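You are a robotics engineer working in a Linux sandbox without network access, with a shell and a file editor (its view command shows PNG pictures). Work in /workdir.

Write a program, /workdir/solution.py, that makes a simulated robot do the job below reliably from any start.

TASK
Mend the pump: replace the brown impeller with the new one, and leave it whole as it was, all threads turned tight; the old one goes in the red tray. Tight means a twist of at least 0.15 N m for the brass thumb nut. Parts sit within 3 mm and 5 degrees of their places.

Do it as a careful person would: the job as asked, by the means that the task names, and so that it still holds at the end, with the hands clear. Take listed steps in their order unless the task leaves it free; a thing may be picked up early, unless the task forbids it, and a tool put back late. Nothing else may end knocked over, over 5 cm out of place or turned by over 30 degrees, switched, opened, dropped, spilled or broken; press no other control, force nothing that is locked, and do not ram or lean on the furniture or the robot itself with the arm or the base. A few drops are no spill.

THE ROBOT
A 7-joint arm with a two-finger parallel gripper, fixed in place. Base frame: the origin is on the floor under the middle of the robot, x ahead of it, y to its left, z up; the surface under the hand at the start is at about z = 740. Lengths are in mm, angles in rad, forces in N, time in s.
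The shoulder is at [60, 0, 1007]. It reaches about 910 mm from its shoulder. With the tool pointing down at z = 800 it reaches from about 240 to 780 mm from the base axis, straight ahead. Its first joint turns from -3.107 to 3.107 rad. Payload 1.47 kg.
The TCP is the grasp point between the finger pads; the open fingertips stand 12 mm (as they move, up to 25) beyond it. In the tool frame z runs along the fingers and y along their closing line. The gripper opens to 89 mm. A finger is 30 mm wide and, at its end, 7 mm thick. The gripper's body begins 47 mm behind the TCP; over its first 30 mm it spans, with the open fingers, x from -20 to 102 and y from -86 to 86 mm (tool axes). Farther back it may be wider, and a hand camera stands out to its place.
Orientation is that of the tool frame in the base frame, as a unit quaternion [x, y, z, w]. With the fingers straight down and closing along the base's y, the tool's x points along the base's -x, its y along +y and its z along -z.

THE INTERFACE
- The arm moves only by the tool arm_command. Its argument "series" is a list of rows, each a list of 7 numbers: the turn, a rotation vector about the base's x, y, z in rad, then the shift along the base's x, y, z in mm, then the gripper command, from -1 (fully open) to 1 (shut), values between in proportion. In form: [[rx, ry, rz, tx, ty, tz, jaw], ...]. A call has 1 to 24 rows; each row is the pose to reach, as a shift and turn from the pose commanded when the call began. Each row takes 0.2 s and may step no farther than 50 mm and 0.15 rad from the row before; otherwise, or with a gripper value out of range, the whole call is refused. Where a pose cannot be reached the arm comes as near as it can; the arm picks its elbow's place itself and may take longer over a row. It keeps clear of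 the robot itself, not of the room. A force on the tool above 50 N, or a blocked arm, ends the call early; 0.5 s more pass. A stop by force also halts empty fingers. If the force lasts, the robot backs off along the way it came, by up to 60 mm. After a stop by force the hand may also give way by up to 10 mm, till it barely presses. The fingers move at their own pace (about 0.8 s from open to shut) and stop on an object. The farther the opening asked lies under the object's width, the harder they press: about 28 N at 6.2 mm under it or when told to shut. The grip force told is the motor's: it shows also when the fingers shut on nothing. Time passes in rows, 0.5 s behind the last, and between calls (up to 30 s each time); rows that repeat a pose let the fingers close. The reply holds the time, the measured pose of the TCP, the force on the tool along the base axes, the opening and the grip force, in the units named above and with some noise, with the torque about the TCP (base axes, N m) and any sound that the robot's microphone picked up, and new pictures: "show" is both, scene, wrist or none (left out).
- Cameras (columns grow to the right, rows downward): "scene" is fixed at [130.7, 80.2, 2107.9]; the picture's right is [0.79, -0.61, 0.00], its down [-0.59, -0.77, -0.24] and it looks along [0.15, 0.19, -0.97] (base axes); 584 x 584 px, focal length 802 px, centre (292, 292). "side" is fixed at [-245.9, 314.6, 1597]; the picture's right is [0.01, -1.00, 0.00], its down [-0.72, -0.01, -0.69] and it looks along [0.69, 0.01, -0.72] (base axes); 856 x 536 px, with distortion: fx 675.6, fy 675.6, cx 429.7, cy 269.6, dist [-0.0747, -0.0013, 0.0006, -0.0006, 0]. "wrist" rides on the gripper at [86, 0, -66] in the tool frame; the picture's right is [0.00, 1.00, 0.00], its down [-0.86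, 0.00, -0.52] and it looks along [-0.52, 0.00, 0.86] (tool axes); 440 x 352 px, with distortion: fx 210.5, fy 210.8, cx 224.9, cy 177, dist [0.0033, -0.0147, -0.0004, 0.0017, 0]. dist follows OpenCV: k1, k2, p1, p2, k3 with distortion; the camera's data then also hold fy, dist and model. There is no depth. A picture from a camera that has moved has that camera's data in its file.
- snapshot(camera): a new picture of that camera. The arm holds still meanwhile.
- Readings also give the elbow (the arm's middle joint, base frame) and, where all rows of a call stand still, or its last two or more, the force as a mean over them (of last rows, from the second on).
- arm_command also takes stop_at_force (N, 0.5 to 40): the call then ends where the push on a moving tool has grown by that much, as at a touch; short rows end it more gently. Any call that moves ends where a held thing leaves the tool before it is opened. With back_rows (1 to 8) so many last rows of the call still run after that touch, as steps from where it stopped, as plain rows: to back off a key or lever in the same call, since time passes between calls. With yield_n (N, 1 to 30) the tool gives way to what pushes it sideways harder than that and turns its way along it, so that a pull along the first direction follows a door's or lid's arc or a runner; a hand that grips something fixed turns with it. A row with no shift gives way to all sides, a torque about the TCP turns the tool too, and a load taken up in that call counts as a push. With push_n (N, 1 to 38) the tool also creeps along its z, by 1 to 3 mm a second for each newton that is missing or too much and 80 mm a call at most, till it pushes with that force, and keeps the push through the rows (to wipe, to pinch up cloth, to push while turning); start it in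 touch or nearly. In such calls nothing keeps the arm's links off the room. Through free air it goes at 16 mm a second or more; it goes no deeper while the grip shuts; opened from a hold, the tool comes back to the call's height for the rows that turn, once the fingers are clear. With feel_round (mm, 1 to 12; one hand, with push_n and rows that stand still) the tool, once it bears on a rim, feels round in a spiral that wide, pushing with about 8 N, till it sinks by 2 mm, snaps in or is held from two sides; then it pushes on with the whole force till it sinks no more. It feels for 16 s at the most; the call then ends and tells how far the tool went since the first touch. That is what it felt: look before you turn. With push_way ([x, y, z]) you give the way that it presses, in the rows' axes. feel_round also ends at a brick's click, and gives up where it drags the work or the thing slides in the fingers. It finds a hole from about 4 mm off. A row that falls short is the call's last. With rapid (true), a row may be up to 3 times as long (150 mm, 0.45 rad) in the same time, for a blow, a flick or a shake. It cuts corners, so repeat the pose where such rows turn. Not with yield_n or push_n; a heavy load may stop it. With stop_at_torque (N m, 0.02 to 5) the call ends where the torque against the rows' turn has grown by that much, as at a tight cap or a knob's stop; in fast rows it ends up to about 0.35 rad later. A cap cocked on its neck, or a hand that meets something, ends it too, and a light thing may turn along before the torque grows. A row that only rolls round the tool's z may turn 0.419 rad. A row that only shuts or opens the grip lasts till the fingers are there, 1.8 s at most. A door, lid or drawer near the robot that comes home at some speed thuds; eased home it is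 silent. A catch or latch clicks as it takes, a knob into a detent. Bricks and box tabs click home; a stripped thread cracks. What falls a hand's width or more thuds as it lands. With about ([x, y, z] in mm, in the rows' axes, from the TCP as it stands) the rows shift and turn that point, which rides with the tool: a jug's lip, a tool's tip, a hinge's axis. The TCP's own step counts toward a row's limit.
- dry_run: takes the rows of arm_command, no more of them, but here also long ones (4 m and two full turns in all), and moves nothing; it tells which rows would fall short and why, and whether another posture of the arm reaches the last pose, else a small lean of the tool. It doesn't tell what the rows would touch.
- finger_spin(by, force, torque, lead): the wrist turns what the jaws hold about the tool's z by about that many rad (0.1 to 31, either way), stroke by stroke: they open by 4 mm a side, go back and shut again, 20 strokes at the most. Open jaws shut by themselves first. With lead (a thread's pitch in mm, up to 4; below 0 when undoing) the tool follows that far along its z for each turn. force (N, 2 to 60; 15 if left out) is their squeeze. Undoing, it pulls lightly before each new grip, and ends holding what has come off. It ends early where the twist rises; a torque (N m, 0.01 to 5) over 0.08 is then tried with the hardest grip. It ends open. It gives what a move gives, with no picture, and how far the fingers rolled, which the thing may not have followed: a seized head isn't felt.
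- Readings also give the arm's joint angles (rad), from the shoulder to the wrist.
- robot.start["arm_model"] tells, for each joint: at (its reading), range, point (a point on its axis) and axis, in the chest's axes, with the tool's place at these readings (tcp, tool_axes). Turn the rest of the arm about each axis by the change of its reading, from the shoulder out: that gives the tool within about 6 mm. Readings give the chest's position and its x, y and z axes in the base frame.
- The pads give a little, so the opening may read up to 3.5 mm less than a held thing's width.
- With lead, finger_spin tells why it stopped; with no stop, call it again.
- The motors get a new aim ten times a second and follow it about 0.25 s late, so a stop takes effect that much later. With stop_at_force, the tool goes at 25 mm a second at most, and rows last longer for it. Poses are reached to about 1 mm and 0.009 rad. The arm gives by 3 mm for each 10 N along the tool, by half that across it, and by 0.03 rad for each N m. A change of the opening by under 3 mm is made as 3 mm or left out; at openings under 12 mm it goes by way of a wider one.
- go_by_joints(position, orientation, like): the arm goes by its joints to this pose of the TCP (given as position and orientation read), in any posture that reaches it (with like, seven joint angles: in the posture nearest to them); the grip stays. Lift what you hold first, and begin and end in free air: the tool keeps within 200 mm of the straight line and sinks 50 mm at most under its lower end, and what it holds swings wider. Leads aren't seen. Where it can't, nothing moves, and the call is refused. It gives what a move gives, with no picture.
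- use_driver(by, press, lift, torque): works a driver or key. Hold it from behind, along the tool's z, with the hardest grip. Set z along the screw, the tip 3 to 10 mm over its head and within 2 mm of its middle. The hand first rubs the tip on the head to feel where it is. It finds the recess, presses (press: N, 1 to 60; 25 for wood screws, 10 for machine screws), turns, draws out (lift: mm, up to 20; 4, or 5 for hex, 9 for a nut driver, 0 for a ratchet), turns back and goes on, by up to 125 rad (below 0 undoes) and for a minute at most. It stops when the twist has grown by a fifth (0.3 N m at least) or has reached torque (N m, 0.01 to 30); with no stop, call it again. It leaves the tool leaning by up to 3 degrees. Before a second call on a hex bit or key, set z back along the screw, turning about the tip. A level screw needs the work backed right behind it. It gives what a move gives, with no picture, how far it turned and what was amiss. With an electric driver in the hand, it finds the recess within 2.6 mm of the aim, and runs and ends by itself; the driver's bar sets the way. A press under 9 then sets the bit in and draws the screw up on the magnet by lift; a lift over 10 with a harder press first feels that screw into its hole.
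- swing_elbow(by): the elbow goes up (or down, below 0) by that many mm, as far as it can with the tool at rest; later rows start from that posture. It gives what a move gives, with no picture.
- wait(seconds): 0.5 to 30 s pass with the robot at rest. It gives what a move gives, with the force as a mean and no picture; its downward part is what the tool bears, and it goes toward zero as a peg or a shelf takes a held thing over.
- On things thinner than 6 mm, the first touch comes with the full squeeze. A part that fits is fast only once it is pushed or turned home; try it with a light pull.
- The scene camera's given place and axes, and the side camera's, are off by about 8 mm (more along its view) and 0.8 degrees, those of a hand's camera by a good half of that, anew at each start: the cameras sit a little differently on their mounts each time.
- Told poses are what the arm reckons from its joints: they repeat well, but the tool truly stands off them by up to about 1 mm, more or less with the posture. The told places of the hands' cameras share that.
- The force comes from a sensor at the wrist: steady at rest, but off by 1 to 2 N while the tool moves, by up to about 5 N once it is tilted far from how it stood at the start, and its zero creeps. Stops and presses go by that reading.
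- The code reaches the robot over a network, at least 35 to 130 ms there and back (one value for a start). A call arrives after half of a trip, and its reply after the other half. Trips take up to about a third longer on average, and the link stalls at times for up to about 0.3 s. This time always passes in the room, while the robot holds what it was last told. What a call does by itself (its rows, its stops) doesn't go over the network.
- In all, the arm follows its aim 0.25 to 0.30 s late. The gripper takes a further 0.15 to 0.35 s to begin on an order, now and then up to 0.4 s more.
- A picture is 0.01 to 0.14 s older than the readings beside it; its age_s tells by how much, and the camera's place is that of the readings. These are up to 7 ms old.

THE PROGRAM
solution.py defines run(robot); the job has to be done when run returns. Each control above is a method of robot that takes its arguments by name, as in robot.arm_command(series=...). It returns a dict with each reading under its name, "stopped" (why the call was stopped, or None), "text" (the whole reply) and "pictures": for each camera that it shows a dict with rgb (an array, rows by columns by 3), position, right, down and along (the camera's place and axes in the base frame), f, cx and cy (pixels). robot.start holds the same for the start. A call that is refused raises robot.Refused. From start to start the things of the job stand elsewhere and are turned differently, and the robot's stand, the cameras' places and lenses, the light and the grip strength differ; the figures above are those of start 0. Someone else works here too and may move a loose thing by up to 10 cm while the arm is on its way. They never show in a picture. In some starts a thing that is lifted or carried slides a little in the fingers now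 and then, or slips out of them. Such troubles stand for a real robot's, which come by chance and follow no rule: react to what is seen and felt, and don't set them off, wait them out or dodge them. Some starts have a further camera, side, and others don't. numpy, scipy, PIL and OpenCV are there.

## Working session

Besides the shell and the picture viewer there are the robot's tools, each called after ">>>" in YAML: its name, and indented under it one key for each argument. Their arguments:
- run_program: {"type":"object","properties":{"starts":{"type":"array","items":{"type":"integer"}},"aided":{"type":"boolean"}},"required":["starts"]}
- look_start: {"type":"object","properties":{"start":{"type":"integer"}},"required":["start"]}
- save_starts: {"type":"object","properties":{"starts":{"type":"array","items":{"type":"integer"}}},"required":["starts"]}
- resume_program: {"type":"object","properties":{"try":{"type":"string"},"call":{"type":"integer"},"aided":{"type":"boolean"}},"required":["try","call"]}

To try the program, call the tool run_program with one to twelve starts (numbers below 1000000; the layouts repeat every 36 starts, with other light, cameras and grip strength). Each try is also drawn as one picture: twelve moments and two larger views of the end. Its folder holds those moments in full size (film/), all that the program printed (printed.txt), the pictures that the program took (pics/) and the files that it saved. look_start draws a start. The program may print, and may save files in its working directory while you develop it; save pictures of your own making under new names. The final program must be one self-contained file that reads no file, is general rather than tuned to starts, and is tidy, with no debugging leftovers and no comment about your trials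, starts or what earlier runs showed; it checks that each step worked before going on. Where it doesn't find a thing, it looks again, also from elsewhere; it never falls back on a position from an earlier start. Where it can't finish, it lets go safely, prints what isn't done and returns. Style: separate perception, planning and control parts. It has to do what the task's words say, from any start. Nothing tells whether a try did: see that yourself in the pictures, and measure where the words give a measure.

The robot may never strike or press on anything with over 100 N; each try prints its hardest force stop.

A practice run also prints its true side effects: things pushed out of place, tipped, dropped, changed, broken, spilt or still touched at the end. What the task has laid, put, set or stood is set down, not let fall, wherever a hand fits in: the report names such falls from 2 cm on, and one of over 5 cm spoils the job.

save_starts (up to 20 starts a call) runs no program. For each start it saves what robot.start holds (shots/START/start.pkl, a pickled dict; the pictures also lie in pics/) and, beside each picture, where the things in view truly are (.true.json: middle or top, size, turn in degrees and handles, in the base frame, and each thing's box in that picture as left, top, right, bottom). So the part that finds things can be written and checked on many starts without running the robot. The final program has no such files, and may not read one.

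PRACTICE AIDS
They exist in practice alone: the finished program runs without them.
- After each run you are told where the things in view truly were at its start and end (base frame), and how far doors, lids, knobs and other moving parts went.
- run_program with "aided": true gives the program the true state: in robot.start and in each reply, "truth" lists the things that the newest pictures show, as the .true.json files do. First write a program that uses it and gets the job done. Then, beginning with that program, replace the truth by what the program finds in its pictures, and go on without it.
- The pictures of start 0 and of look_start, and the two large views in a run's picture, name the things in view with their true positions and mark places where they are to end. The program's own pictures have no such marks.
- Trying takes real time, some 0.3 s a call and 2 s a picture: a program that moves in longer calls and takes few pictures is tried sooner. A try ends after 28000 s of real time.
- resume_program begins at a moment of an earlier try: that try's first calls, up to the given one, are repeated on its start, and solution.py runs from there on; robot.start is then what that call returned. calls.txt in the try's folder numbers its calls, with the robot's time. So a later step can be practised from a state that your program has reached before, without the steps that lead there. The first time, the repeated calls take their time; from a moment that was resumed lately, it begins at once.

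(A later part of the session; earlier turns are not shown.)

```bash
cd /workdir; cat > tools_list.py <<'E'
import pickle, json, glob, numpy as np
for s in range(40):
    try: st=pickle.load(open(f'shots/{s}/start.pkl','rb'))
    except Exception as e: continue
    t=json.load(open(f'shots/{s}/pics/000_scene.true.json'))['things']
    print(s, list(st['pictures']), np.round(st['position']), st['orientation'], st['chest_position'] if 'chest_position' in st else '')
    for x in t: print('    ',x['name'],x.get('centre',x.get('top')),x['size'],x['yaw'],x.get('foot_top_z'))
st=pickle.load(open(f'shots/0/start.pkl','rb'))
for k,v in st.items():
    if k!='pictures': print(k,':',v)
print({k:(v if k!='rgb' else v.shape) for k,v in st['pictures']['wrist'].items()})
E
python3 tools_list.py
```

```text
0 ['scene', 'wrist', 'side'] [ 369.  132. 1107.] [0.0, 1.0, 0.0, 0.0] 
     grey pump cover [322.0, 463.0, 878.0] [134.0, 78.0, 24.0] -45.0 [866.0, 890.0]
     new impeller [341.0, 200.0, 755.0] [54.0, 54.0, 31.0] -6.0 [740.0, 771.0]
     brass thumb nut [282.0, 503.0, 878.0] [23.0, 23.0, 15.0] -45.0 [871.0, 886.0]
     brass thumb nut [361.0, 424.0, 878.0] [23.0, 23.0, 15.0] -45.0 [871.0, 886.0]
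     black strainer [322.0, 463.0, 887.0] [52.0, 52.0, 32.0] -45.0 [871.0, 903.0]
     pump scrap [491.0, 378.0, 750.0] [124.0, 94.0] -45.0 None
1 ['scene', 'wrist', 'side'] [ 353.  401. 1096.] [0.001, 1.0, 0.001, 0.0] 
     grey pump cover [216.0, 569.0, 878.0] [134.0, 78.0, 24.0] -45.0 [866.0, 890.0]
     new impeller [293.0, 392.0, 761.0] [54.0, 54.0, 31.0] -45.0 [746.0, 777.0]
     brass thumb nut [176.0, 609.0, 878.0] [23.0, 23.0, 15.0] -45.0 [871.0, 886.0]
     brass thumb nut [255.0, 530.0, 878.0] [23.0, 23.0, 15.0] -45.0 [871.0, 886.0]
     black strainer [216.0, 569.0, 887.0] [52.0, 52.0, 32.0] -45.0 [871.0, 903.0]
     pump scrap [385.0, 484.0, 750.0] [124.0, 94.0] -45.0 None
     red tray [385.0, 484.0, 755.0] [130.0, 100.0, 18.0] -45.0 [746.0, 764.0]
     blue cooler pump [222.0, 576.0, 814.0] [170.0, 138.0, 136.0] -45.0 [746.0, 882.0]
     grey tray [244.0, 541.0, 747.0] [440.0, 280.0, 14.0] -45.0 [740.0, 754.0]
     pump leaflet [463.0, 738.0, 873.0] [420.0, 193.0, 265.0] -51.0 [740.0, 1005.0]
2 ['scene', 'wrist', 'side'] [  82.  375. 1154.] [0.0, 1.0, 0.0, 0.001] 
     grey pump cover [322.0, 463.0, 878.0] [134.0, 78.0, 24.0] -45.0 [866.0, 890.0]
     new impeller [278.0, 356.0, 761.0] [54.0, 54.0, 31.0] 151.0 [746.0, 777.0]
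     brass thumb nut [282.0, 503.0, 878.0] [23.0, 23.0, 15.0] -45.0 [871.0, 886.0]
     brass thumb nut [361.0, 424.0, 878.0] [23.0, 23.0, 15.0] -45.0 [871.0, 886.0]
     black strainer [322.0, 463.0, 887.0] [52.0, 52.0, 32.0] -45.0 [871.0, 903.0]
     pump scrap [491.0, 378.0, 750.0] [124.0, 94.0] -45.0 None
3 ['scene', 'wrist', 'side'] [ -40.  377. 1154.] [0.0, 1.0, 0.0, 0.0] 
     grey pump cover [357.0, 499.0, 878.0] [134.0, 78.0, 24.0] -45.0 [866.0, 890.0]
     new impeller [384.0, 327.0, 761.0] [54.0, 54.0, 31.0] -46.0 [746.0, 777.0]
     brass thumb nut [317.0, 538.0, 878.0] [23.0, 23.0, 15.0] -45.0 [871.0, 886.0]
     brass thumb nut [397.0, 459.0, 878.0] [23.0, 23.0, 15.0] -45.0 [871.0, 886.0]
     black strainer [357.0, 499.0, 887.0] [52.0, 52.0, 32.0] -45.0 [871.0, 903.0]
     pump scrap [527.0, 414.0, 750.0] [124.0, 94.0] -45.0 None
4 ['scene', 'wrist', 'side'] [ 294.  292. 1056.] [-0.001, 1.0, 0.0, 0.0] 
     grey pump cover [357.0, 569.0, 878.0] [134.0, 78.0, 24.0] -45.0 [866.0, 890.0]
     new impeller [400.0, 378.0, 761.0] [54.0, 54.0, 31.0] 16.0 [746.0, 777.0]
     brass thumb nut [317.0, 609.0, 878.0] [23.0, 23.0, 15.0] -45.0 [871.0, 886.0]
     brass thumb nut [397.0, 530.0, 878.0] [23.0, 23.0, 15.0] -45.0 [871.0, 886.0]
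     black strainer [357.0, 569.0, 887.0] [52.0, 52.0, 32.0] -45.0 [871.0, 903.0]
     pump scrap [513.0, 475.0, 750.0] [124.0, 94.0] 57.0 None
     blue cooler pump [363.0, 576.0, 814.0] [170.0, 138.0, 136.0] -45.0 [746.0, 882.0]
     grey tray [385.0, 541.0, 747.0] [440.0, 280.0, 14.0] -45.0 [740.0, 754.0]
     red tray [513.0, 475.0, 755.0] [130.0, 100.0, 18.0] 57.0 [746.0, 764.0]
5 ['scene', 'wrist', 'side'] [ 382.  372. 1095.] [0.001, 1.0, 0.001, -0.001] 
     grey pump cover [322.0, 463.0, 878.0] [134.0, 78.0, 24.0] -45.0 [866.0, 890.0]
     new impeller [390.0, 263.0, 761.0] [54.0, 54.0, 31.0] 144.0 [746.0, 777.0]
     brass thumb nut [282.0, 503.0, 878.0] [23.0, 23.0, 15.0] -45.0 [871.0, 886.0]
     brass thumb nut [361.0, 424.0, 878.0] [23.0, 23.0, 15.0] -45.0 [871.0, 886.0]
     black strainer [322.0, 463.0, 887.0] [52.0, 52.0, 32.0] -45.0 [871.0, 903.0]
     pump scrap [491.0, 378.0, 750.0] [124.0, 94.0] -45.0 None
     blue cooler pump [328.0, 470.0, 814.0] [170.0, 138.0, 136.0] -45.0 [746.0, 882.0]
     grey tray [350.0, 435.0, 747.0] [440.0, 280.0, 14.0] -45.0 [740.0, 754.0]
     red tray [491.0, 378.0, 755.0] [130.0, 100.0, 18.0] -45.0 [746.0, 764.0]
     pump leaflet [596.0, 641.0, 873.0] [420.0, 193.0, 265.0] -43.0 [740.0, 1005.0]
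6 ['scene', 'wrist', 'side'] [ -33.  359. 1093.] [0.001, 1.0, 0.001, 0.0] 
     grey pump cover [322.0, 605.0, 878.0] [134.0, 78.0, 24.0] -45.0 [866.0, 890.0]
     new impeller [372.0, 421.0, 761.0] [54.0, 54.0, 31.0] 148.0 [746.0, 777.0]
     brass thumb nut [282.0, 644.0, 878.0] [23.0, 23.0, 15.0] -45.0 [871.0, 886.0]
     brass thumb nut [361.0, 565.0, 878.0] [23.0, 23.0, 15.0] -45.0 [871.0, 886.0]
     black strainer [322.0, 605.0, 887.0] [52.0, 52.0, 32.0] -45.0 [871.0, 903.0]
     pump scrap [491.0, 520.0, 750.0] [124.0, 94.0] -45.0 None
7 ['scene', 'wrist', 'side'] [ 372.  122. 1103.] [0.0, 1.0, 0.0, 0.0] 
     grey pump cover [286.0, 640.0, 878.0] [134.0, 78.0, 24.0] -45.0 [866.0, 890.0]
     new impeller [385.0, 450.0, 761.0] [54.0, 54.0, 31.0] -89.0 [746.0, 777.0]
     brass thumb nut [247.0, 680.0, 878.0] [23.0, 23.0, 15.0] -45.0 [871.0, 886.0]
     brass thumb nut [326.0, 600.0, 878.0] [23.0, 23.0, 15.0] -45.0 [871.0, 886.0]
     black strainer [286.0, 640.0, 887.0] [52.0, 52.0, 32.0] -45.0 [871.0, 903.0]
     pump scrap [456.0, 555.0, 750.0] [124.0, 94.0] -45.0 None
8 ['scene', 'wrist', 'side'] [ 255.  413. 1121.] [0.001, 1.0, 0.0, 0.001] 
     grey pump cover [392.0, 463.0, 878.0] [134.0, 78.0, 24.0] -45.0 [866.0, 890.0]
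     new impeller [484.0, 240.0, 761.0] [54.0, 54.0, 31.0] 37.0 [746.0, 777.0]
     brass thumb nut [353.0, 503.0, 878.0] [23.0, 23.0, 15.0] -45.0 [871.0, 886.0]
     brass thumb nut [432.0, 424.0, 878.0] [23.0, 23.0, 15.0] -45.0 [871.0, 886.0]
     black strainer [392.0, 463.0, 887.0] [52.0, 52.0, 32.0] -45.0 [871.0, 903.0]
     pump scrap [562.0, 378.0, 750.0] [124.0, 94.0] -45.0 None
     blue cooler pump [399.0, 470.0, 814.0] [170.0, 138.0, 136.0] -45.0 [746.0, 882.0]
     grey tray [421.0, 435.0, 747.0] [440.0, 280.0, 14.0] -45.0 [740.0, 754.0]
9 ['scene', 'wrist', 'side'] [ 440.  252. 1154.] [0.0, 1.0, 0.0, 0.0] 
     grey pump cover [286.0, 569.0, 878.0] [134.0, 78.0, 24.0] -45.0 [866.0, 890.0]
     new impeller [331.0, 375.0, 761.0] [54.0, 54.0, 31.0] -138.0 [746.0, 777.0]
     brass thumb nut [247.0, 609.0, 878.0] [23.0, 23.0, 15.0] -45.0 [871.0, 886.0]
     brass thumb nut [326.0, 530.0, 878.0] [23.0, 23.0, 15.0] -45.0 [871.0, 886.0]
     black strainer [286.0, 569.0, 887.0] [52.0, 52.0, 32.0] -45.0 [871.0, 903.0]
     pump scrap [424.0, 472.0, 750.0] [124.0, 94.0] -45.0 None
10 ['scene', 'wrist', 'side'] [ 185.  490. 1136.] [0.0, 1.0, 0.001, 0.0] 
     grey pump cover [357.0, 499.0, 878.0] [134.0, 78.0, 24.0] -45.0 [866.0, 890.0]
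     new impeller [438.0, 274.0, 761.0] [54.0, 54.0, 31.0] 99.0 [746.0, 777.0]
     brass thumb nut [317.0, 538.0, 878.0] [23.0, 23.0, 15.0] -45.0 [871.0, 886.0]
     brass thumb nut [397.0, 459.0, 878.0] [23.0, 23.0, 15.0] -45.0 [871.0, 886.0]
     black strainer [357.0, 499.0, 887.0] [52.0, 52.0, 32.0] -45.0 [871.0, 903.0]
     pump scrap [527.0, 414.0, 750.0] [124.0, 94.0] -45.0 None
     blue cooler pump [363.0, 505.0, 814.0] [170.0, 138.0, 136.0] -45.0 [746.0, 882.0]
     grey tray [385.0, 470.0, 747.0] [440.0, 280.0, 14.0] -45.0 [740.0, 754.0]
11 ['scene', 'wrist', 'side'] [  48.  365. 1141.] [0.0, 1.0, 0.0, 0.0] 
     grey pump cover [216.0, 569.0, 878.0] [134.0, 78.0, 24.0] -45.0 [866.0, 890.0]
     new impeller [107.0, 660.0, 761.0] [54.0, 54.0, 31.0] -169.0 [746.0, 777.0]
     brass thumb nut [176.0, 609.0, 878.0] [23.0, 23.0, 15.0] -45.0 [871.0, 886.0]
     brass thumb nut [255.0, 530.0, 878.0] [23.0, 23.0, 15.0] -45.0 [871.0, 886.0]
     black strainer [216.0, 569.0, 887.0] [52.0, 52.0, 32.0] -45.0 [871.0, 903.0]
     pump scrap [385.0, 484.0, 750.0] [124.0, 94.0] -45.0 None
     blue cooler pump [222.0, 576.0, 814.0] [170.0, 138.0, 136.0] -45.0 [746.0, 882.0]
12 ['scene', 'wrist', 'side'] [ 379.  376. 1094.] [0.0, 1.0, 0.0, 0.0] 
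     grey pump cover [322.0, 605.0, 878.0] [134.0, 78.0, 24.0] -45.0 [866.0, 890.0]
     new impeller [407.0, 370.0, 761.0] [54.0, 54.0, 31.0] 108.0 [746.0, 777.0]
     brass thumb nut [282.0, 644.0, 878.0] [23.0, 23.0, 15.0] -45.0 [871.0, 886.0]
     brass thumb nut [361.0, 565.0, 878.0] [23.0, 23.0, 15.0] -45.0 [871.0, 886.0]
     black strainer [322.0, 605.0, 887.0] [52.0, 52.0, 32.0] -45.0 [871.0, 903.0]
     pump scrap [491.0, 520.0, 750.0] [124.0, 94.0] -45.0 None
     red tray [491.0, 520.0, 755.0] [130.0, 100.0, 18.0] -45.0 [746.0, 764.0]
     blue cooler pump [328.0, 611.0, 814.0] [170.0, 138.0, 136.0] -45.0 [746.0, 882.0]
     grey tray [350.0, 576.0, 747.0] [440.0, 280.0, 14.0] -45.0 [740.0, 754.0]
13 ['scene', 'wrist', 'side'] [ 389.   45. 1136.] [0.0, 1.0, 0.0, 0.0] 
     grey pump cover [392.0, 534.0, 878.0] [134.0, 78.0, 24.0] -45.0 [866.0, 890.0]
     new impeller [445.0, 384.0, 761.0] [54.0, 54.0, 31.0] 118.0 [746.0, 777.0]
     brass thumb nut [353.0, 573.0, 878.0] [23.0, 23.0, 15.0] -45.0 [871.0, 886.0]
     brass thumb nut [432.0, 494.0, 878.0] [23.0, 23.0, 15.0] -45.0 [871.0, 886.0]
     black strainer [392.0, 534.0, 887.0] [52.0, 52.0, 32.0] -45.0 [871.0, 903.0]
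     pump scrap [562.0, 449.0, 750.0] [124.0, 94.0] -45.0 None
14 ['scene', 'wrist', 'side'] [ 356.  124. 1126.] [-0.001, 1.0, 0.0, 0.0] 
     grey pump cover [392.0, 605.0, 878.0] [134.0, 78.0, 24.0] -45.0 [866.0, 890.0]
     new impeller [503.0, 426.0, 761.0] [54.0, 54.0, 31.0] 121.0 [746.0, 777.0]
     brass thumb nut [353.0, 644.0, 878.0] [23.0, 23.0, 15.0] -45.0 [871.0, 886.0]
     brass thumb nut [432.0, 565.0, 878.0] [23.0, 23.0, 15.0] -45.0 [871.0, 886.0]
     black strainer [392.0, 605.0, 887.0] [52.0, 52.0, 32.0] -45.0 [871.0, 903.0]
     pump scrap [562.0, 520.0, 750.0] [124.0, 94.0] -45.0 None
15 ['scene', 'wrist', 'side'] [ 388.  118. 1055.] [0.0, 1.0, 0.0, 0.0] 
     grey pump cover [428.0, 569.0, 878.0] [134.0, 78.0, 24.0] -45.0 [866.0, 890.0]
     new impeller [545.0, 371.0, 761.0] [54.0, 54.0, 31.0] 77.0 [746.0, 777.0]
     brass thumb nut [388.0, 609.0, 878.0] [23.0, 23.0, 15.0] -45.0 [871.0, 886.0]
     brass thumb nut [467.0, 530.0, 878.0] [23.0, 23.0, 15.0] -45.0 [871.0, 886.0]
     black strainer [428.0, 569.0, 887.0] [52.0, 52.0, 32.0] -45.0 [871.0, 903.0]
     pump scrap [598.0, 484.0, 750.0] [124.0, 94.0] -45.0 None
16 ['scene', 'wrist', 'side'] [ 404.   68. 1144.] [0.001, 1.0, -0.002, 0.0] 
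     grey pump cover [392.0, 534.0, 878.0] [134.0, 78.0, 24.0] -45.0 [866.0, 890.0]
     new impeller [433.0, 344.0, 761.0] [54.0, 54.0, 31.0] -118.0 [746.0, 777.0]
     brass thumb nut [353.0, 573.0, 878.0] [23.0, 23.0, 15.0] -45.0 [871.0, 886.0]
     brass thumb nut [432.0, 494.0, 878.0] [23.0, 23.0, 15.0] -45.0 [871.0, 886.0]
     black strainer [392.0, 534.0, 887.0] [52.0, 52.0, 32.0] -45.0 [871.0, 903.0]
     pump scrap [562.0, 449.0, 750.0] [124.0, 94.0] -45.0 None
17 ['scene', 'wrist', 'side'] [ 338.  413. 1139.] [0.001, 1.0, 0.0, 0.0] 
     grey pump cover [392.0, 534.0, 878.0] [134.0, 78.0, 24.0] -45.0 [866.0, 890.0]
     new impeller [503.0, 365.0, 761.0] [54.0, 54.0, 31.0] -25.0 [746.0, 777.0]
     brass thumb nut [353.0, 573.0, 878.0] [23.0, 23.0, 15.0] -45.0 [871.0, 886.0]
     brass thumb nut [432.0, 494.0, 878.0] [23.0, 23.0, 15.0] -45.0 [871.0, 886.0]
     black strainer [392.0, 534.0, 887.0] [52.0, 52.0, 32.0] -45.0 [871.0, 903.0]
     pump scrap [562.0, 449.0, 750.0] [124.0, 94.0] -45.0 None
     blue cooler pump [399.0, 540.0, 814.0] [170.0, 138.0, 136.0] -45.0 [746.0, 882.0]
     grey tray [421.0, 506.0, 747.0] [440.0, 280.0, 14.0] -45.0 [740.0, 754.0]
18 ['scene', 'wrist', 'side'] [ 401.  258. 1156.] [0.002, 1.0, 0.0, -0.001] 
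     grey pump cover [251.0, 605.0, 878.0] [134.0, 78.0, 24.0] -45.0 [866.0, 890.0]
     new impeller [360.0, 405.0, 761.0] [54.0, 54.0, 31.0] 91.0 [746.0, 777.0]
     brass thumb nut [211.0, 644.0, 878.0] [23.0, 23.0, 15.0] -45.0 [871.0, 886.0]
     brass thumb nut [291.0, 565.0, 878.0] [23.0, 23.0, 15.0] -45.0 [871.0, 886.0]
     black strainer [251.0, 605.0, 887.0] [52.0, 52.0, 32.0] -45.0 [871.0, 903.0]
     pump scrap [421.0, 520.0, 750.0] [124.0, 94.0] -45.0 None
19 ['scene', 'wrist', 'side'] [ 360.   99. 1084.] [0.0, 1.0, 0.0, 0.0] 
     grey pump cover [357.0, 499.0, 878.0] [134.0, 78.0, 24.0] -45.0 [866.0, 890.0]
     new impeller [478.0, 327.0, 761.0] [54.0, 54.0, 31.0] -124.0 [746.0, 777.0]
     brass thumb nut [317.0, 538.0, 878.0] [23.0, 23.0, 15.0] -45.0 [871.0, 886.0]
     brass thumb nut [397.0, 459.0, 878.0] [23.0, 23.0, 15.0] -45.0 [871.0, 886.0]
     black strainer [357.0, 499.0, 887.0] [52.0, 52.0, 32.0] -45.0 [871.0, 903.0]
     pump scrap [527.0, 414.0, 750.0] [124.0, 94.0] -45.0 None
20 ['scene', 'wrist', 'side'] [   9.  384. 1053.] [0.0, 1.0, 0.0, 0.0] 
     grey pump cover [428.0, 569.0, 878.0] [134.0, 78.0, 24.0] -45.0 [866.0, 890.0]
     new impeller [552.0, 389.0, 761.0] [54.0, 54.0, 31.0] -156.0 [746.0, 777.0]
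     brass thumb nut [388.0, 609.0, 878.0] [23.0, 23.0, 15.0] -45.0 [871.0, 886.0]
     brass thumb nut [467.0, 530.0, 878.0] [23.0, 23.0, 15.0] -45.0 [871.0, 886.0]
     black strainer [428.0, 569.0, 887.0] [52.0, 52.0, 32.0] -45.0 [871.0, 903.0]
     pump scrap [598.0, 484.0, 750.0] [124.0, 94.0] -45.0 None
21 ['scene', 'wrist', 'side'] [ 409.  343. 1070.] [0.0, 1.0, 0.0, 0.0] 
     grey pump cover [286.0, 569.0, 878.0] [134.0, 78.0, 24.0] -45.0 [866.0, 890.0]
     new impeller [353.0, 433.0, 761.0] [54.0, 54.0, 31.0] -109.0 [746.0, 777.0]
     brass thumb nut [247.0, 609.0, 878.0] [23.0, 23.0, 15.0] -45.0 [871.0, 886.0]
     brass thumb nut [326.0, 530.0, 878.0] [23.0, 23.0, 15.0] -45.0 [871.0, 886.0]
     black strainer [286.0, 569.0, 887.0] [52.0, 52.0, 32.0] -45.0 [871.0, 903.0]
     pump scrap [456.0, 484.0, 750.0] [124.0, 94.0] -45.0 None
     red tray [456.0, 484.0, 755.0] [130.0, 100.0, 18.0] -45.0 [746.0, 764.0]
     blue cooler pump [293.0, 576.0, 814.0] [170.0, 138.0, 136.0] -45.0 [746.0, 882.0]
     grey tray [315.0, 541.0, 747.0] [440.0, 280.0, 14.0] -45.0 [740.0, 754.0]
22 ['scene', 'wrist', 'side'] [ 162.  413. 1120.] [0.0, 1.0, 0.0, 0.0] 
     grey pump cover [286.0, 569.0, 878.0] [134.0, 78.0, 24.0] -45.0 [866.0, 890.0]
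     new impeller [395.0, 358.0, 761.0] [54.0, 54.0, 31.0] -76.0 [746.0, 777.0]
     brass thumb nut [247.0, 609.0, 878.0] [23.0, 23.0, 15.0] -45.0 [871.0, 886.0]
     brass thumb nut [326.0, 530.0, 878.0] [23.0, 23.0, 15.0] -45.0 [871.0, 886.0]
     black strainer [286.0, 569.0, 887.0] [52.0, 52.0, 32.0] -45.0 [871.0, 903.0]
     pump scrap [456.0, 484.0, 750.0] [124.0, 94.0] -45.0 None
     blue cooler pump [293.0, 576.0, 814.0] [170.0, 138.0, 136.0] -45.0 [746.0, 882.0]
     grey tray [315.0, 541.0, 747.0] [440.0, 280.0, 14.0] -45.0 [740.0, 754.0]
23 ['scene', 'wrist', 'side'] [ 102.  465. 1145.] [0.0, 1.0, 0.0, 0.0] 
     grey pump cover [428.0, 499.0, 878.0] [134.0, 78.0, 24.0] -45.0 [866.0, 890.0]
     new impeller [491.0, 300.0, 761.0] [54.0, 54.0, 31.0] 27.0 [746.0, 777.0]
     brass thumb nut [388.0, 538.0, 878.0] [23.0, 23.0, 15.0] -45.0 [871.0, 886.0]
     brass thumb nut [467.0, 459.0, 878.0] [23.0, 23.0, 15.0] -45.0 [871.0, 886.0]
     black strainer [428.0, 499.0, 887.0] [52.0, 52.0, 32.0] -45.0 [871.0, 903.0]
     pump scrap [598.0, 414.0, 750.0] [124.0, 94.0] -45.0 None
24 ['scene', 'wrist', 'side'] [ 242.  464. 1078.] [0.0, 1.0, 0.0, 0.0] 
     grey pump cover [463.0, 534.0, 878.0] [134.0, 78.0, 24.0] -45.0 [866.0, 890.0]
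     new impeller [552.0, 320.0, 761.0] [54.0, 54.0, 31.0] 140.0 [746.0, 777.0]
     brass thumb nut [424.0, 573.0, 878.0] [23.0, 23.0, 15.0] -45.0 [871.0, 886.0]
     brass thumb nut [503.0, 494.0, 878.0] [23.0, 23.0, 15.0] -45.0 [871.0, 886.0]
     black strainer [463.0, 534.0, 887.0] [52.0, 52.0, 32.0] -45.0 [871.0, 903.0]
     pump scrap [633.0, 449.0, 750.0] [124.0, 94.0] -45.0 None
     blue cooler pump [470.0, 540.0, 814.0] [170.0, 138.0, 136.0] -45.0 [746.0, 882.0]
     grey tray [491.0, 506.0, 747.0] [440.0, 280.0, 14.0] -45.0 [740.0, 754.0]
25 ['scene', 'wrist', 'side'] [ 203.  403. 1115.] [0.0, 1.0, 0.0, 0.0] 
     grey pump cover [322.0, 463.0, 878.0] [134.0, 78.0, 24.0] -45.0 [866.0, 890.0]
     new impeller [387.0, 322.0, 761.0] [54.0, 54.0, 31.0] -130.0 [746.0, 777.0]
     brass thumb nut [282.0, 503.0, 878.0] [23.0, 23.0, 15.0] -45.0 [871.0, 886.0]
     brass thumb nut [361.0, 424.0, 878.0] [23.0, 23.0, 15.0] -45.0 [871.0, 886.0]
     black strainer [322.0, 463.0, 887.0] [52.0, 52.0, 32.0] -45.0 [871.0, 903.0]
     pump scrap [491.0, 378.0, 750.0] [124.0, 94.0] -45.0 None
     blue cooler pump [328.0, 470.0, 814.0] [170.0, 138.0, 136.0] -45.0 [746.0, 882.0]
     grey tray [350.0, 435.0, 747.0] [440.0, 280.0, 14.0] -45.0 [740.0, 754.0]
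26 ['scene', 'wrist', 'side'] [ 404.  206. 1075.] [0.001, 1.0, 0.0, -0.001] 
     grey pump cover [392.0, 605.0, 878.0] [134.0, 78.0, 24.0] -45.0 [866.0, 890.0]
     new impeller [501.0, 398.0, 761.0] [54.0, 54.0, 31.0] 158.0 [746.0, 777.0]
     brass thumb nut [353.0, 644.0, 878.0] [23.0, 23.0, 15.0] -45.0 [871.0, 886.0]
     brass thumb nut [432.0, 565.0, 878.0] [23.0, 23.0, 15.0] -45.0 [871.0, 886.0]
     black strainer [392.0, 605.0, 887.0] [52.0, 52.0, 32.0] -45.0 [871.0, 903.0]
     pump scrap [562.0, 520.0, 750.0] [124.0, 94.0] -45.0 None
27 ['scene', 'wrist', 'side'] [ 236.  301. 1080.] [0.0, 1.0, 0.0, 0.001] 
     grey pump cover [392.0, 534.0, 878.0] [134.0, 78.0, 24.0] -45.0 [866.0, 890.0]
     new impeller [391.0, 287.0, 755.0] [54.0, 54.0, 31.0] -157.0 [740.0, 771.0]
     brass thumb nut [353.0, 573.0, 878.0] [23.0, 23.0, 15.0] -45.0 [871.0, 886.0]
     brass thumb nut [432.0, 494.0, 878.0] [23.0, 23.0, 15.0] -45.0 [871.0, 886.0]
     black strainer [392.0, 534.0, 887.0] [52.0, 52.0, 32.0] -45.0 [871.0, 903.0]
     pump scrap [562.0, 449.0, 750.0] [124.0, 94.0] -45.0 None
     blue cooler pump [399.0, 540.0, 814.0] [170.0, 138.0, 136.0] -45.0 [746.0, 882.0]
     grey tray [421.0, 506.0, 747.0] [440.0, 280.0, 14.0] -45.0 [740.0, 754.0]
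28 ['scene', 'wrist', 'side'] [  31.  404. 1094.] [0.0, 1.0, -0.001, 0.0] 
     grey pump cover [251.0, 534.0, 878.0] [134.0, 78.0, 24.0] -45.0 [866.0, 890.0]
     new impeller [303.0, 361.0, 761.0] [54.0, 54.0, 31.0] -171.0 [746.0, 777.0]
     brass thumb nut [211.0, 573.0, 878.0] [23.0, 23.0, 15.0] -45.0 [871.0, 886.0]
     brass thumb nut [291.0, 494.0, 878.0] [23.0, 23.0, 15.0] -45.0 [871.0, 886.0]
     black strainer [251.0, 534.0, 887.0] [52.0, 52.0, 32.0] -45.0 [871.0, 903.0]
     pump scrap [421.0, 449.0, 750.0] [124.0, 94.0] -45.0 None
     blue cooler pump [257.0, 540.0, 814.0] [170.0, 138.0, 136.0] -45.0 [746.0, 882.0]
     grey tray [279.0, 506.0, 747.0] [440.0, 280.0, 14.0] -45.0 [740.0, 754.0]
29 ['scene', 'wrist', 'side'] [ 326.  352. 1127.] [-0.001, 1.0, -0.001, 0.0] 
     grey pump cover [286.0, 569.0, 878.0] [134.0, 78.0, 24.0] -45.0 [866.0, 890.0]
     new impeller [153.0, 621.0, 761.0] [54.0, 54.0, 31.0] -137.0 [746.0, 777.0]
     brass thumb nut [247.0, 609.0, 878.0] [23.0, 23.0, 15.0] -45.0 [871.0, 886.0]
     brass thumb nut [326.0, 530.0, 878.0] [23.0, 23.0, 15.0] -45.0 [871.0, 886.0]
     black strainer [286.0, 569.0, 887.0] [52.0, 52.0, 32.0] -45.0 [871.0, 903.0]
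     pump scrap [456.0, 484.0, 750.0] [124.0, 94.0] -45.0 None
     blue cooler pump [293.0, 576.0, 814.0] [170.0, 138.0, 136.0] -45.0 [746.0, 882.0]
     red tray [456.0, 484.0, 755.0] [130.0, 100.0, 18.0] -45.0 [746.0, 764.0]
     grey tray [315.0, 541.0, 747.0] [440.0, 280.0, 14.0] -45.0 [740.0, 754.0]
30 ['scene', 'wrist', 'side'] [ 355.  399. 1135.] [0.0, 1.0, 0.0, 0.0] 
     grey pump cover [392.0, 605.0, 878.0] [134.0, 78.0, 24.0] -45.0 [866.0, 890.0]
     new impeller [257.0, 661.0, 761.0] [54.0, 54.0, 31.0] 139.0 [746.0, 777.0]
     brass thumb nut [353.0, 644.0, 878.0] [23.0, 23.0, 15.0] -45.0 [871.0, 886.0]
     brass thumb nut [432.0, 565.0, 878.0] [23.0, 23.0, 15.0] -45.0 [871.0, 886.0]
     black strainer [392.0, 605.0, 887.0] [52.0, 52.0, 32.0] -45.0 [871.0, 903.0]
     pump scrap [562.0, 520.0, 750.0] [124.0, 94.0] -45.0 None
     blue cooler pump [399.0, 611.0, 814.0] [170.0, 138.0, 136.0] -45.0 [746.0, 882.0]
     grey tray [421.0, 576.0, 747.0] [440.0, 280.0, 14.0] -45.0 [740.0, 754.0]
31 ['scene', 'wrist', 'side'] [ 259.  376. 1112.] [0.0, 1.0, 0.0, 0.0] 
     grey pump cover [286.0, 569.0, 878.0] [134.0, 78.0, 24.0] -45.0 [866.0, 890.0]
     new impeller [379.0, 341.0, 761.0] [54.0, 54.0, 31.0] -165.0 [746.0, 777.0]
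     brass thumb nut [247.0, 609.0, 878.0] [23.0, 23.0, 15.0] -45.0 [871.0, 886.0]
     brass thumb nut [326.0, 530.0, 878.0] [23.0, 23.0, 15.0] -45.0 [871.0, 886.0]
     black strainer [286.0, 569.0, 887.0] [52.0, 52.0, 32.0] -45.0 [871.0, 903.0]
     pump scrap [456.0, 484.0, 750.0] [124.0, 94.0] -45.0 None
     blue cooler pump [293.0, 576.0, 814.0] [170.0, 138.0, 136.0] -45.0 [746.0, 882.0]
     grey tray [315.0, 541.0, 747.0] [440.0, 280.0, 14.0] -45.0 [740.0, 754.0]
     red tray [456.0, 484.0, 755.0] [130.0, 100.0, 18.0] -45.0 [746.0, 764.0]
32 ['scene', 'wrist', 'side'] [ 391.   17. 1052.] [0.0, 1.0, 0.0, 0.0] 
     grey pump cover [463.0, 534.0, 878.0] [134.0, 78.0, 24.0] -45.0 [866.0, 890.0]
     new impeller [427.0, 420.0, 761.0] [54.0, 54.0, 31.0] -140.0 [746.0, 777.0]
     brass thumb nut [424.0, 573.0, 878.0] [23.0, 23.0, 15.0] -45.0 [871.0, 886.0]
     brass thumb nut [503.0, 494.0, 878.0] [23.0, 23.0, 15.0] -45.0 [871.0, 886.0]
     black strainer [463.0, 534.0, 887.0] [52.0, 52.0, 32.0] -45.0 [871.0, 903.0]
     pump scrap [562.0, 367.0, 750.0] [124.0, 94.0] -131.0 None
33 ['scene', 'wrist', 'side'] [ 270.  378. 1151.] [0.0, 1.0, 0.0, 0.0] 
     grey pump cover [357.0, 499.0, 878.0] [134.0, 78.0, 24.0] -45.0 [866.0, 890.0]
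     new impeller [460.0, 336.0, 761.0] [54.0, 54.0, 31.0] 104.0 [746.0, 777.0]
     brass thumb nut [317.0, 538.0, 878.0] [23.0, 23.0, 15.0] -45.0 [871.0, 886.0]
     brass thumb nut [397.0, 459.0, 878.0] [23.0, 23.0, 15.0] -45.0 [871.0, 886.0]
     black strainer [357.0, 499.0, 887.0] [52.0, 52.0, 32.0] -45.0 [871.0, 903.0]
     pump scrap [527.0, 414.0, 750.0] [124.0, 94.0] -45.0 None
     blue cooler pump [363.0, 505.0, 814.0] [170.0, 138.0, 136.0] -45.0 [746.0, 882.0]
     grey tray [385.0, 470.0, 747.0] [440.0, 280.0, 14.0] -45.0 [740.0, 754.0]
34 ['scene', 'wrist', 'side'] [ 435.  175. 1076.] [0.001, 1.0, 0.0, 0.0] 
     grey pump cover [286.0, 499.0, 878.0] [134.0, 78.0, 24.0] -45.0 [866.0, 890.0]
     new impeller [376.0, 355.0, 761.0] [54.0, 54.0, 31.0] 115.0 [746.0, 777.0]
     brass thumb nut [247.0, 538.0, 878.0] [23.0, 23.0, 15.0] -45.0 [871.0, 886.0]
     brass thumb nut [326.0, 459.0, 878.0] [23.0, 23.0, 15.0] -45.0 [871.0, 886.0]
     black strainer [286.0, 499.0, 887.0] [52.0, 52.0, 32.0] -45.0 [871.0, 903.0]
     pump scrap [456.0, 414.0, 750.0] [124.0, 94.0] -45.0 None
     red tray [456.0, 414.0, 755.0] [130.0, 100.0, 18.0] -45.0 [746.0, 764.0]
35 ['scene', 'wrist', 'side'] [ 337.  125. 1160.] [0.0, 1.0, 0.0, 0.0] 
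     grey pump cover [428.0, 499.0, 878.0] [134.0, 78.0, 24.0] -45.0 [866.0, 890.0]
     new impeller [544.0, 313.0, 761.0] [54.0, 54.0, 31.0] 36.0 [746.0, 777.0]
     brass thumb nut [388.0, 538.0, 878.0] [23.0, 23.0, 15.0] -45.0 [871.0, 886.0]
     brass thumb nut [467.0, 459.0, 878.0] [23.0, 23.0, 15.0] -45.0 [871.0, 886.0]
     black strainer [428.0, 499.0, 887.0] [52.0, 52.0, 32.0] -45.0 [871.0, 903.0]
     pump scrap [598.0, 414.0, 750.0] [124.0, 94.0] -45.0 None
36 ['scene', 'wrist', 'side'] [ 371.  384. 1100.] [0.001, 1.0, -0.001, 0.0] 
     grey pump cover [322.0, 463.0, 878.0] [134.0, 78.0, 24.0] -45.0 [866.0, 890.0]
     new impeller [341.0, 200.0, 755.0] [54.0, 54.0, 31.0] -6.0 [740.0, 771.0]
     brass thumb nut [282.0, 503.0, 878.0] [23.0, 23.0, 15.0] -45.0 [871.0, 886.0]
     brass thumb nut [361.0, 424.0, 878.0] [23.0, 23.0, 15.0] -45.0 [871.0, 886.0]
     black strainer [322.0, 463.0, 887.0] [52.0, 52.0, 32.0] -45.0 [871.0, 903.0]
     pump scrap [491.0, 378.0, 750.0] [124.0, 94.0] -45.0 None
     blue cooler pump [328.0, 470.0, 814.0] [170.0, 138.0, 136.0] -45.0 [746.0, 882.0]
     grey tray [350.0, 435.0, 747.0] [440.0, 280.0, 14.0] -45.0 [740.0, 754.0]
     red tray [491.0, 378.0, 755.0] [130.0, 100.0, 18.0] -45.0 [746.0, 764.0]
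     pump leaflet [556.0, 668.0, 873.0] [420.0, 193.0, 265.0] -43.0 [740.0, 1005.0]
37 ['scene', 'wrist', 'side'] [   5.  434. 1090.] [0.0, 1.0, 0.0, 0.0] 
     grey pump cover [216.0, 569.0, 878.0] [134.0, 78.0, 24.0] -45.0 [866.0, 890.0]
     new impeller [293.0, 392.0, 761.0] [54.0, 54.0, 31.0] -45.0 [746.0, 777.0]
     brass thumb nut [176.0, 609.0, 878.0] [23.0, 23.0, 15.0] -45.0 [871.0, 886.0]
     brass thumb nut [255.0, 530.0, 878.0] [23.0, 23.0, 15.0] -45.0 [871.0, 886.0]
     black strainer [216.0, 569.0, 887.0] [52.0, 52.0, 32.0] -45.0 [871.0, 903.0]
     pump scrap [385.0, 484.0, 750.0] [124.0, 94.0] -45.0 None
     blue cooler pump [222.0, 576.0, 814.0] [170.0, 138.0, 136.0] -45.0 [746.0, 882.0]
     grey tray [244.0, 541.0, 747.0] [440.0, 280.0, 14.0] -45.0 [740.0, 754.0]
38 ['scene', 'wrist', 'side'] [ 325.  209. 1137.] [0.0, 1.0, 0.0, 0.0] 
     grey pump cover [322.0, 463.0, 878.0] [134.0, 78.0, 24.0] -45.0 [866.0, 890.0]
     new impeller [278.0, 356.0, 761.0] [54.0, 54.0, 31.0] 151.0 [746.0, 777.0]
     brass thumb nut [282.0, 503.0, 878.0] [23.0, 23.0, 15.0] -45.0 [871.0, 886.0]
     brass thumb nut [361.0, 424.0, 878.0] [23.0, 23.0, 15.0] -45.0 [871.0, 886.0]
     black strainer [322.0, 463.0, 887.0] [52.0, 52.0, 32.0] -45.0 [871.0, 903.0]
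     pump scrap [491.0, 378.0, 750.0] [124.0, 94.0] -45.0 None
     blue cooler pump [328.0, 470.0, 814.0] [170.0, 138.0, 136.0] -45.0 [746.0, 882.0]
39 ['scene', 'wrist', 'side'] [ 372.  268. 1070.] [-0.001, 1.0, 0.0, 0.001] 
     grey pump cover [357.0, 499.0, 878.0] [134.0, 78.0, 24.0] -45.0 [866.0, 890.0]
     new impeller [384.0, 327.0, 761.0] [54.0, 54.0, 31.0] -46.0 [746.0, 777.0]
     brass thumb nut [317.0, 538.0, 878.0] [23.0, 23.0, 15.0] -45.0 [871.0, 886.0]
     brass thumb nut [397.0, 459.0, 878.0] [23.0, 23.0, 15.0] -45.0 [871.0, 886.0]
     black strainer [357.0, 499.0, 887.0] [52.0, 52.0, 32.0] -45.0 [871.0, 903.0]
     pump scrap [527.0, 414.0, 750.0] [124.0, 94.0] -45.0 None
     blue cooler pump [363.0, 505.0, 814.0] [170.0, 138.0, 136.0] -45.0 [746.0, 882.0]
     red tray [527.0, 414.0, 755.0] [130.0, 100.0, 18.0] -45.0 [746.0, 764.0]
     grey tray [385.0, 470.0, 747.0] [440.0, 280.0, 14.0] -45.0 [740.0, 754.0]
stopped : None
text : clock: 0.0
position: [369.0, 131.5, 1107.1]
orientation: [0.0, 1.0, 0.0, 0.0]
ft_force: [0.0, 0.0, 0.0]
wrist_torque: [0.0, 0.0, 0.0]
finger_gap: 88.8
finger_force: 0.0
joint angles: [1.223, -0.599, -0.569, 2.073, -0.309, 1.587, -2.409]
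elbow: [42.9, -130.1, 1273.9]
chest position: [0.2, 0.0, 1007.1]
chest axes: [[1.0, 0.0, 0.0], [0.0, 1.0, 0.0], [0.0, 0.0, 1.0]]
clock : 0.0
position : [369.0, 131.5, 1107.1]
orientation : [0.0, 1.0, 0.0, 0.0]
ft_force : [0.0, 0.0, 0.0]
wrist_torque : [0.0, 0.0, 0.0]
finger_gap : 88.8
finger_force : 0.0
joint angles : [1.223, -0.599, -0.569, 2.073, -0.309, 1.587, -2.409]
elbow : [42.9, -130.1, 1273.9]
chest position : [0.2, 0.0, 1007.1]
chest axes : [[1.0, 0.0, 0.0], [0.0, 1.0, 0.0], [0.0, 0.0, 1.0]]
arm_model : {'at': [1.22435, -0.59795, -0.56898, 2.07363, -0.30823, 1.58703, -2.4089], 'range': [[-3.05433, 3.05433], [-2.02458, 2.05949], [-3.05433, 3.05433], [-0.05236, 3.15905], [-3.05433, 3.05433], [-1.65806, 3.10669], [-3.05433, 3.05433]], 'point': [[60.0, 0.0, 0.0], [60.0, 0.0, 0.0], [4.0, -155.2, 242.2], [43.0, -130.4, 267.1], [312.4, 80.3, 346.8], [312.4, 80.3, 346.8], [369.0, 131.2, 249.9]], 'axis': [[0.0, 0.0, 1.0], [-0.9406, 0.3396, 0.0], [-0.1912, -0.5295, 0.8265], [-0.6412, 0.7049, 0.3033], [0.7433, 0.6687, 0.0173], [-0.6688, 0.7435, 0.0], [0.0009, 0.0007, -1.0]], 'slides': [False, False, False, False, False, False, False], 'tcp': [369.1, 131.3, 100.1], 'tool_axes': [[-1.0, 0.0001, -0.0009], [0.0001, 1.0, 0.0007], [0.0009, 0.0007, -1.0]]}
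{'position': array([ 283. ,  130.7, 1174.2]), 'right': array([3.0e-04, 1.0e+00, 1.8e-03]), 'down': array([ 0.8554, -0.0012,  0.518 ]), 'along': array([ 0.518 ,  0.0014, -0.8554]), 'f': 210.5, 'cx': 224.9, 'cy': 177.0, 'fy': 210.8, 'dist': array([ 0.0033, -0.0147, -0.0004,  0.0017,  0.    ]), 'model': 'radial', 'age_s': 0.014, 'rgb': (352, 440, 3)}
```

```bash
cd /workdir; mkdir -p dev/v; cat > dev/mont.py <<'E'
import sys, cv2, numpy as np
def mont(files, cols, scale, out, labels=None):
    ims=[cv2.imread(f) if isinstance(f,str) else f for f in files]
    ims=[cv2.resize(i,None,fx=scale,fy=scale,interpolation=cv2.INTER_AREA if scale<1 else cv2.INTER_CUBIC) for i in ims]
    h=max(i.shape[0] for i in ims); w=max(i.shape[1] for i in ims)
    rows=(len(ims)+cols-1)//cols
    M=np.zeros((rows*h,cols*w,3),np.uint8)
    for k,i in enumerate(ims):
        r,c=divmod(k,cols); M[r*h:r*h+i.shape[0],c*w:c*w+i.shape[1]]=i
        if labels: cv2.putText(M,str(labels[k]),(c*w+3,r*h+16),0,0.55,(0,0,0),3);cv2.putText(M,str(labels[k]),(c*w+3,r*h+16),0,0.55,(0,255,255),1)
    cv2.imwrite(out,M)
if __name__=='__main__':
    out=sys.argv[1]; cols=int(sys.argv[2]); scale=float(sys.argv[3]); fs=sys.argv[4:]
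    mont(fs,cols,scale,out,[f.split('/')[-1][:-4] for f in fs])
E
python3 - <<'E'
import sys; sys.path.insert(0,'dev')
from mont import *
mont([f'shots/{s}/pics/000_scene.png' for s in range(12)],4,0.8,'dev/v/a.png',list(range(12)))
mont([f'shots/{s}/pics/000_side.png' for s in range(9)],3,0.7,'dev/v/b.png',list(range(12)))
im=cv2.imread('shots/0/pics/000_side.png')
cv2.imwrite('dev/v/c.png',cv2.resize(im[70:480,20:540],None,fx=3,fy=3,interpolation=cv2.INTER_CUBIC))
E
```

```text
(no output)
```

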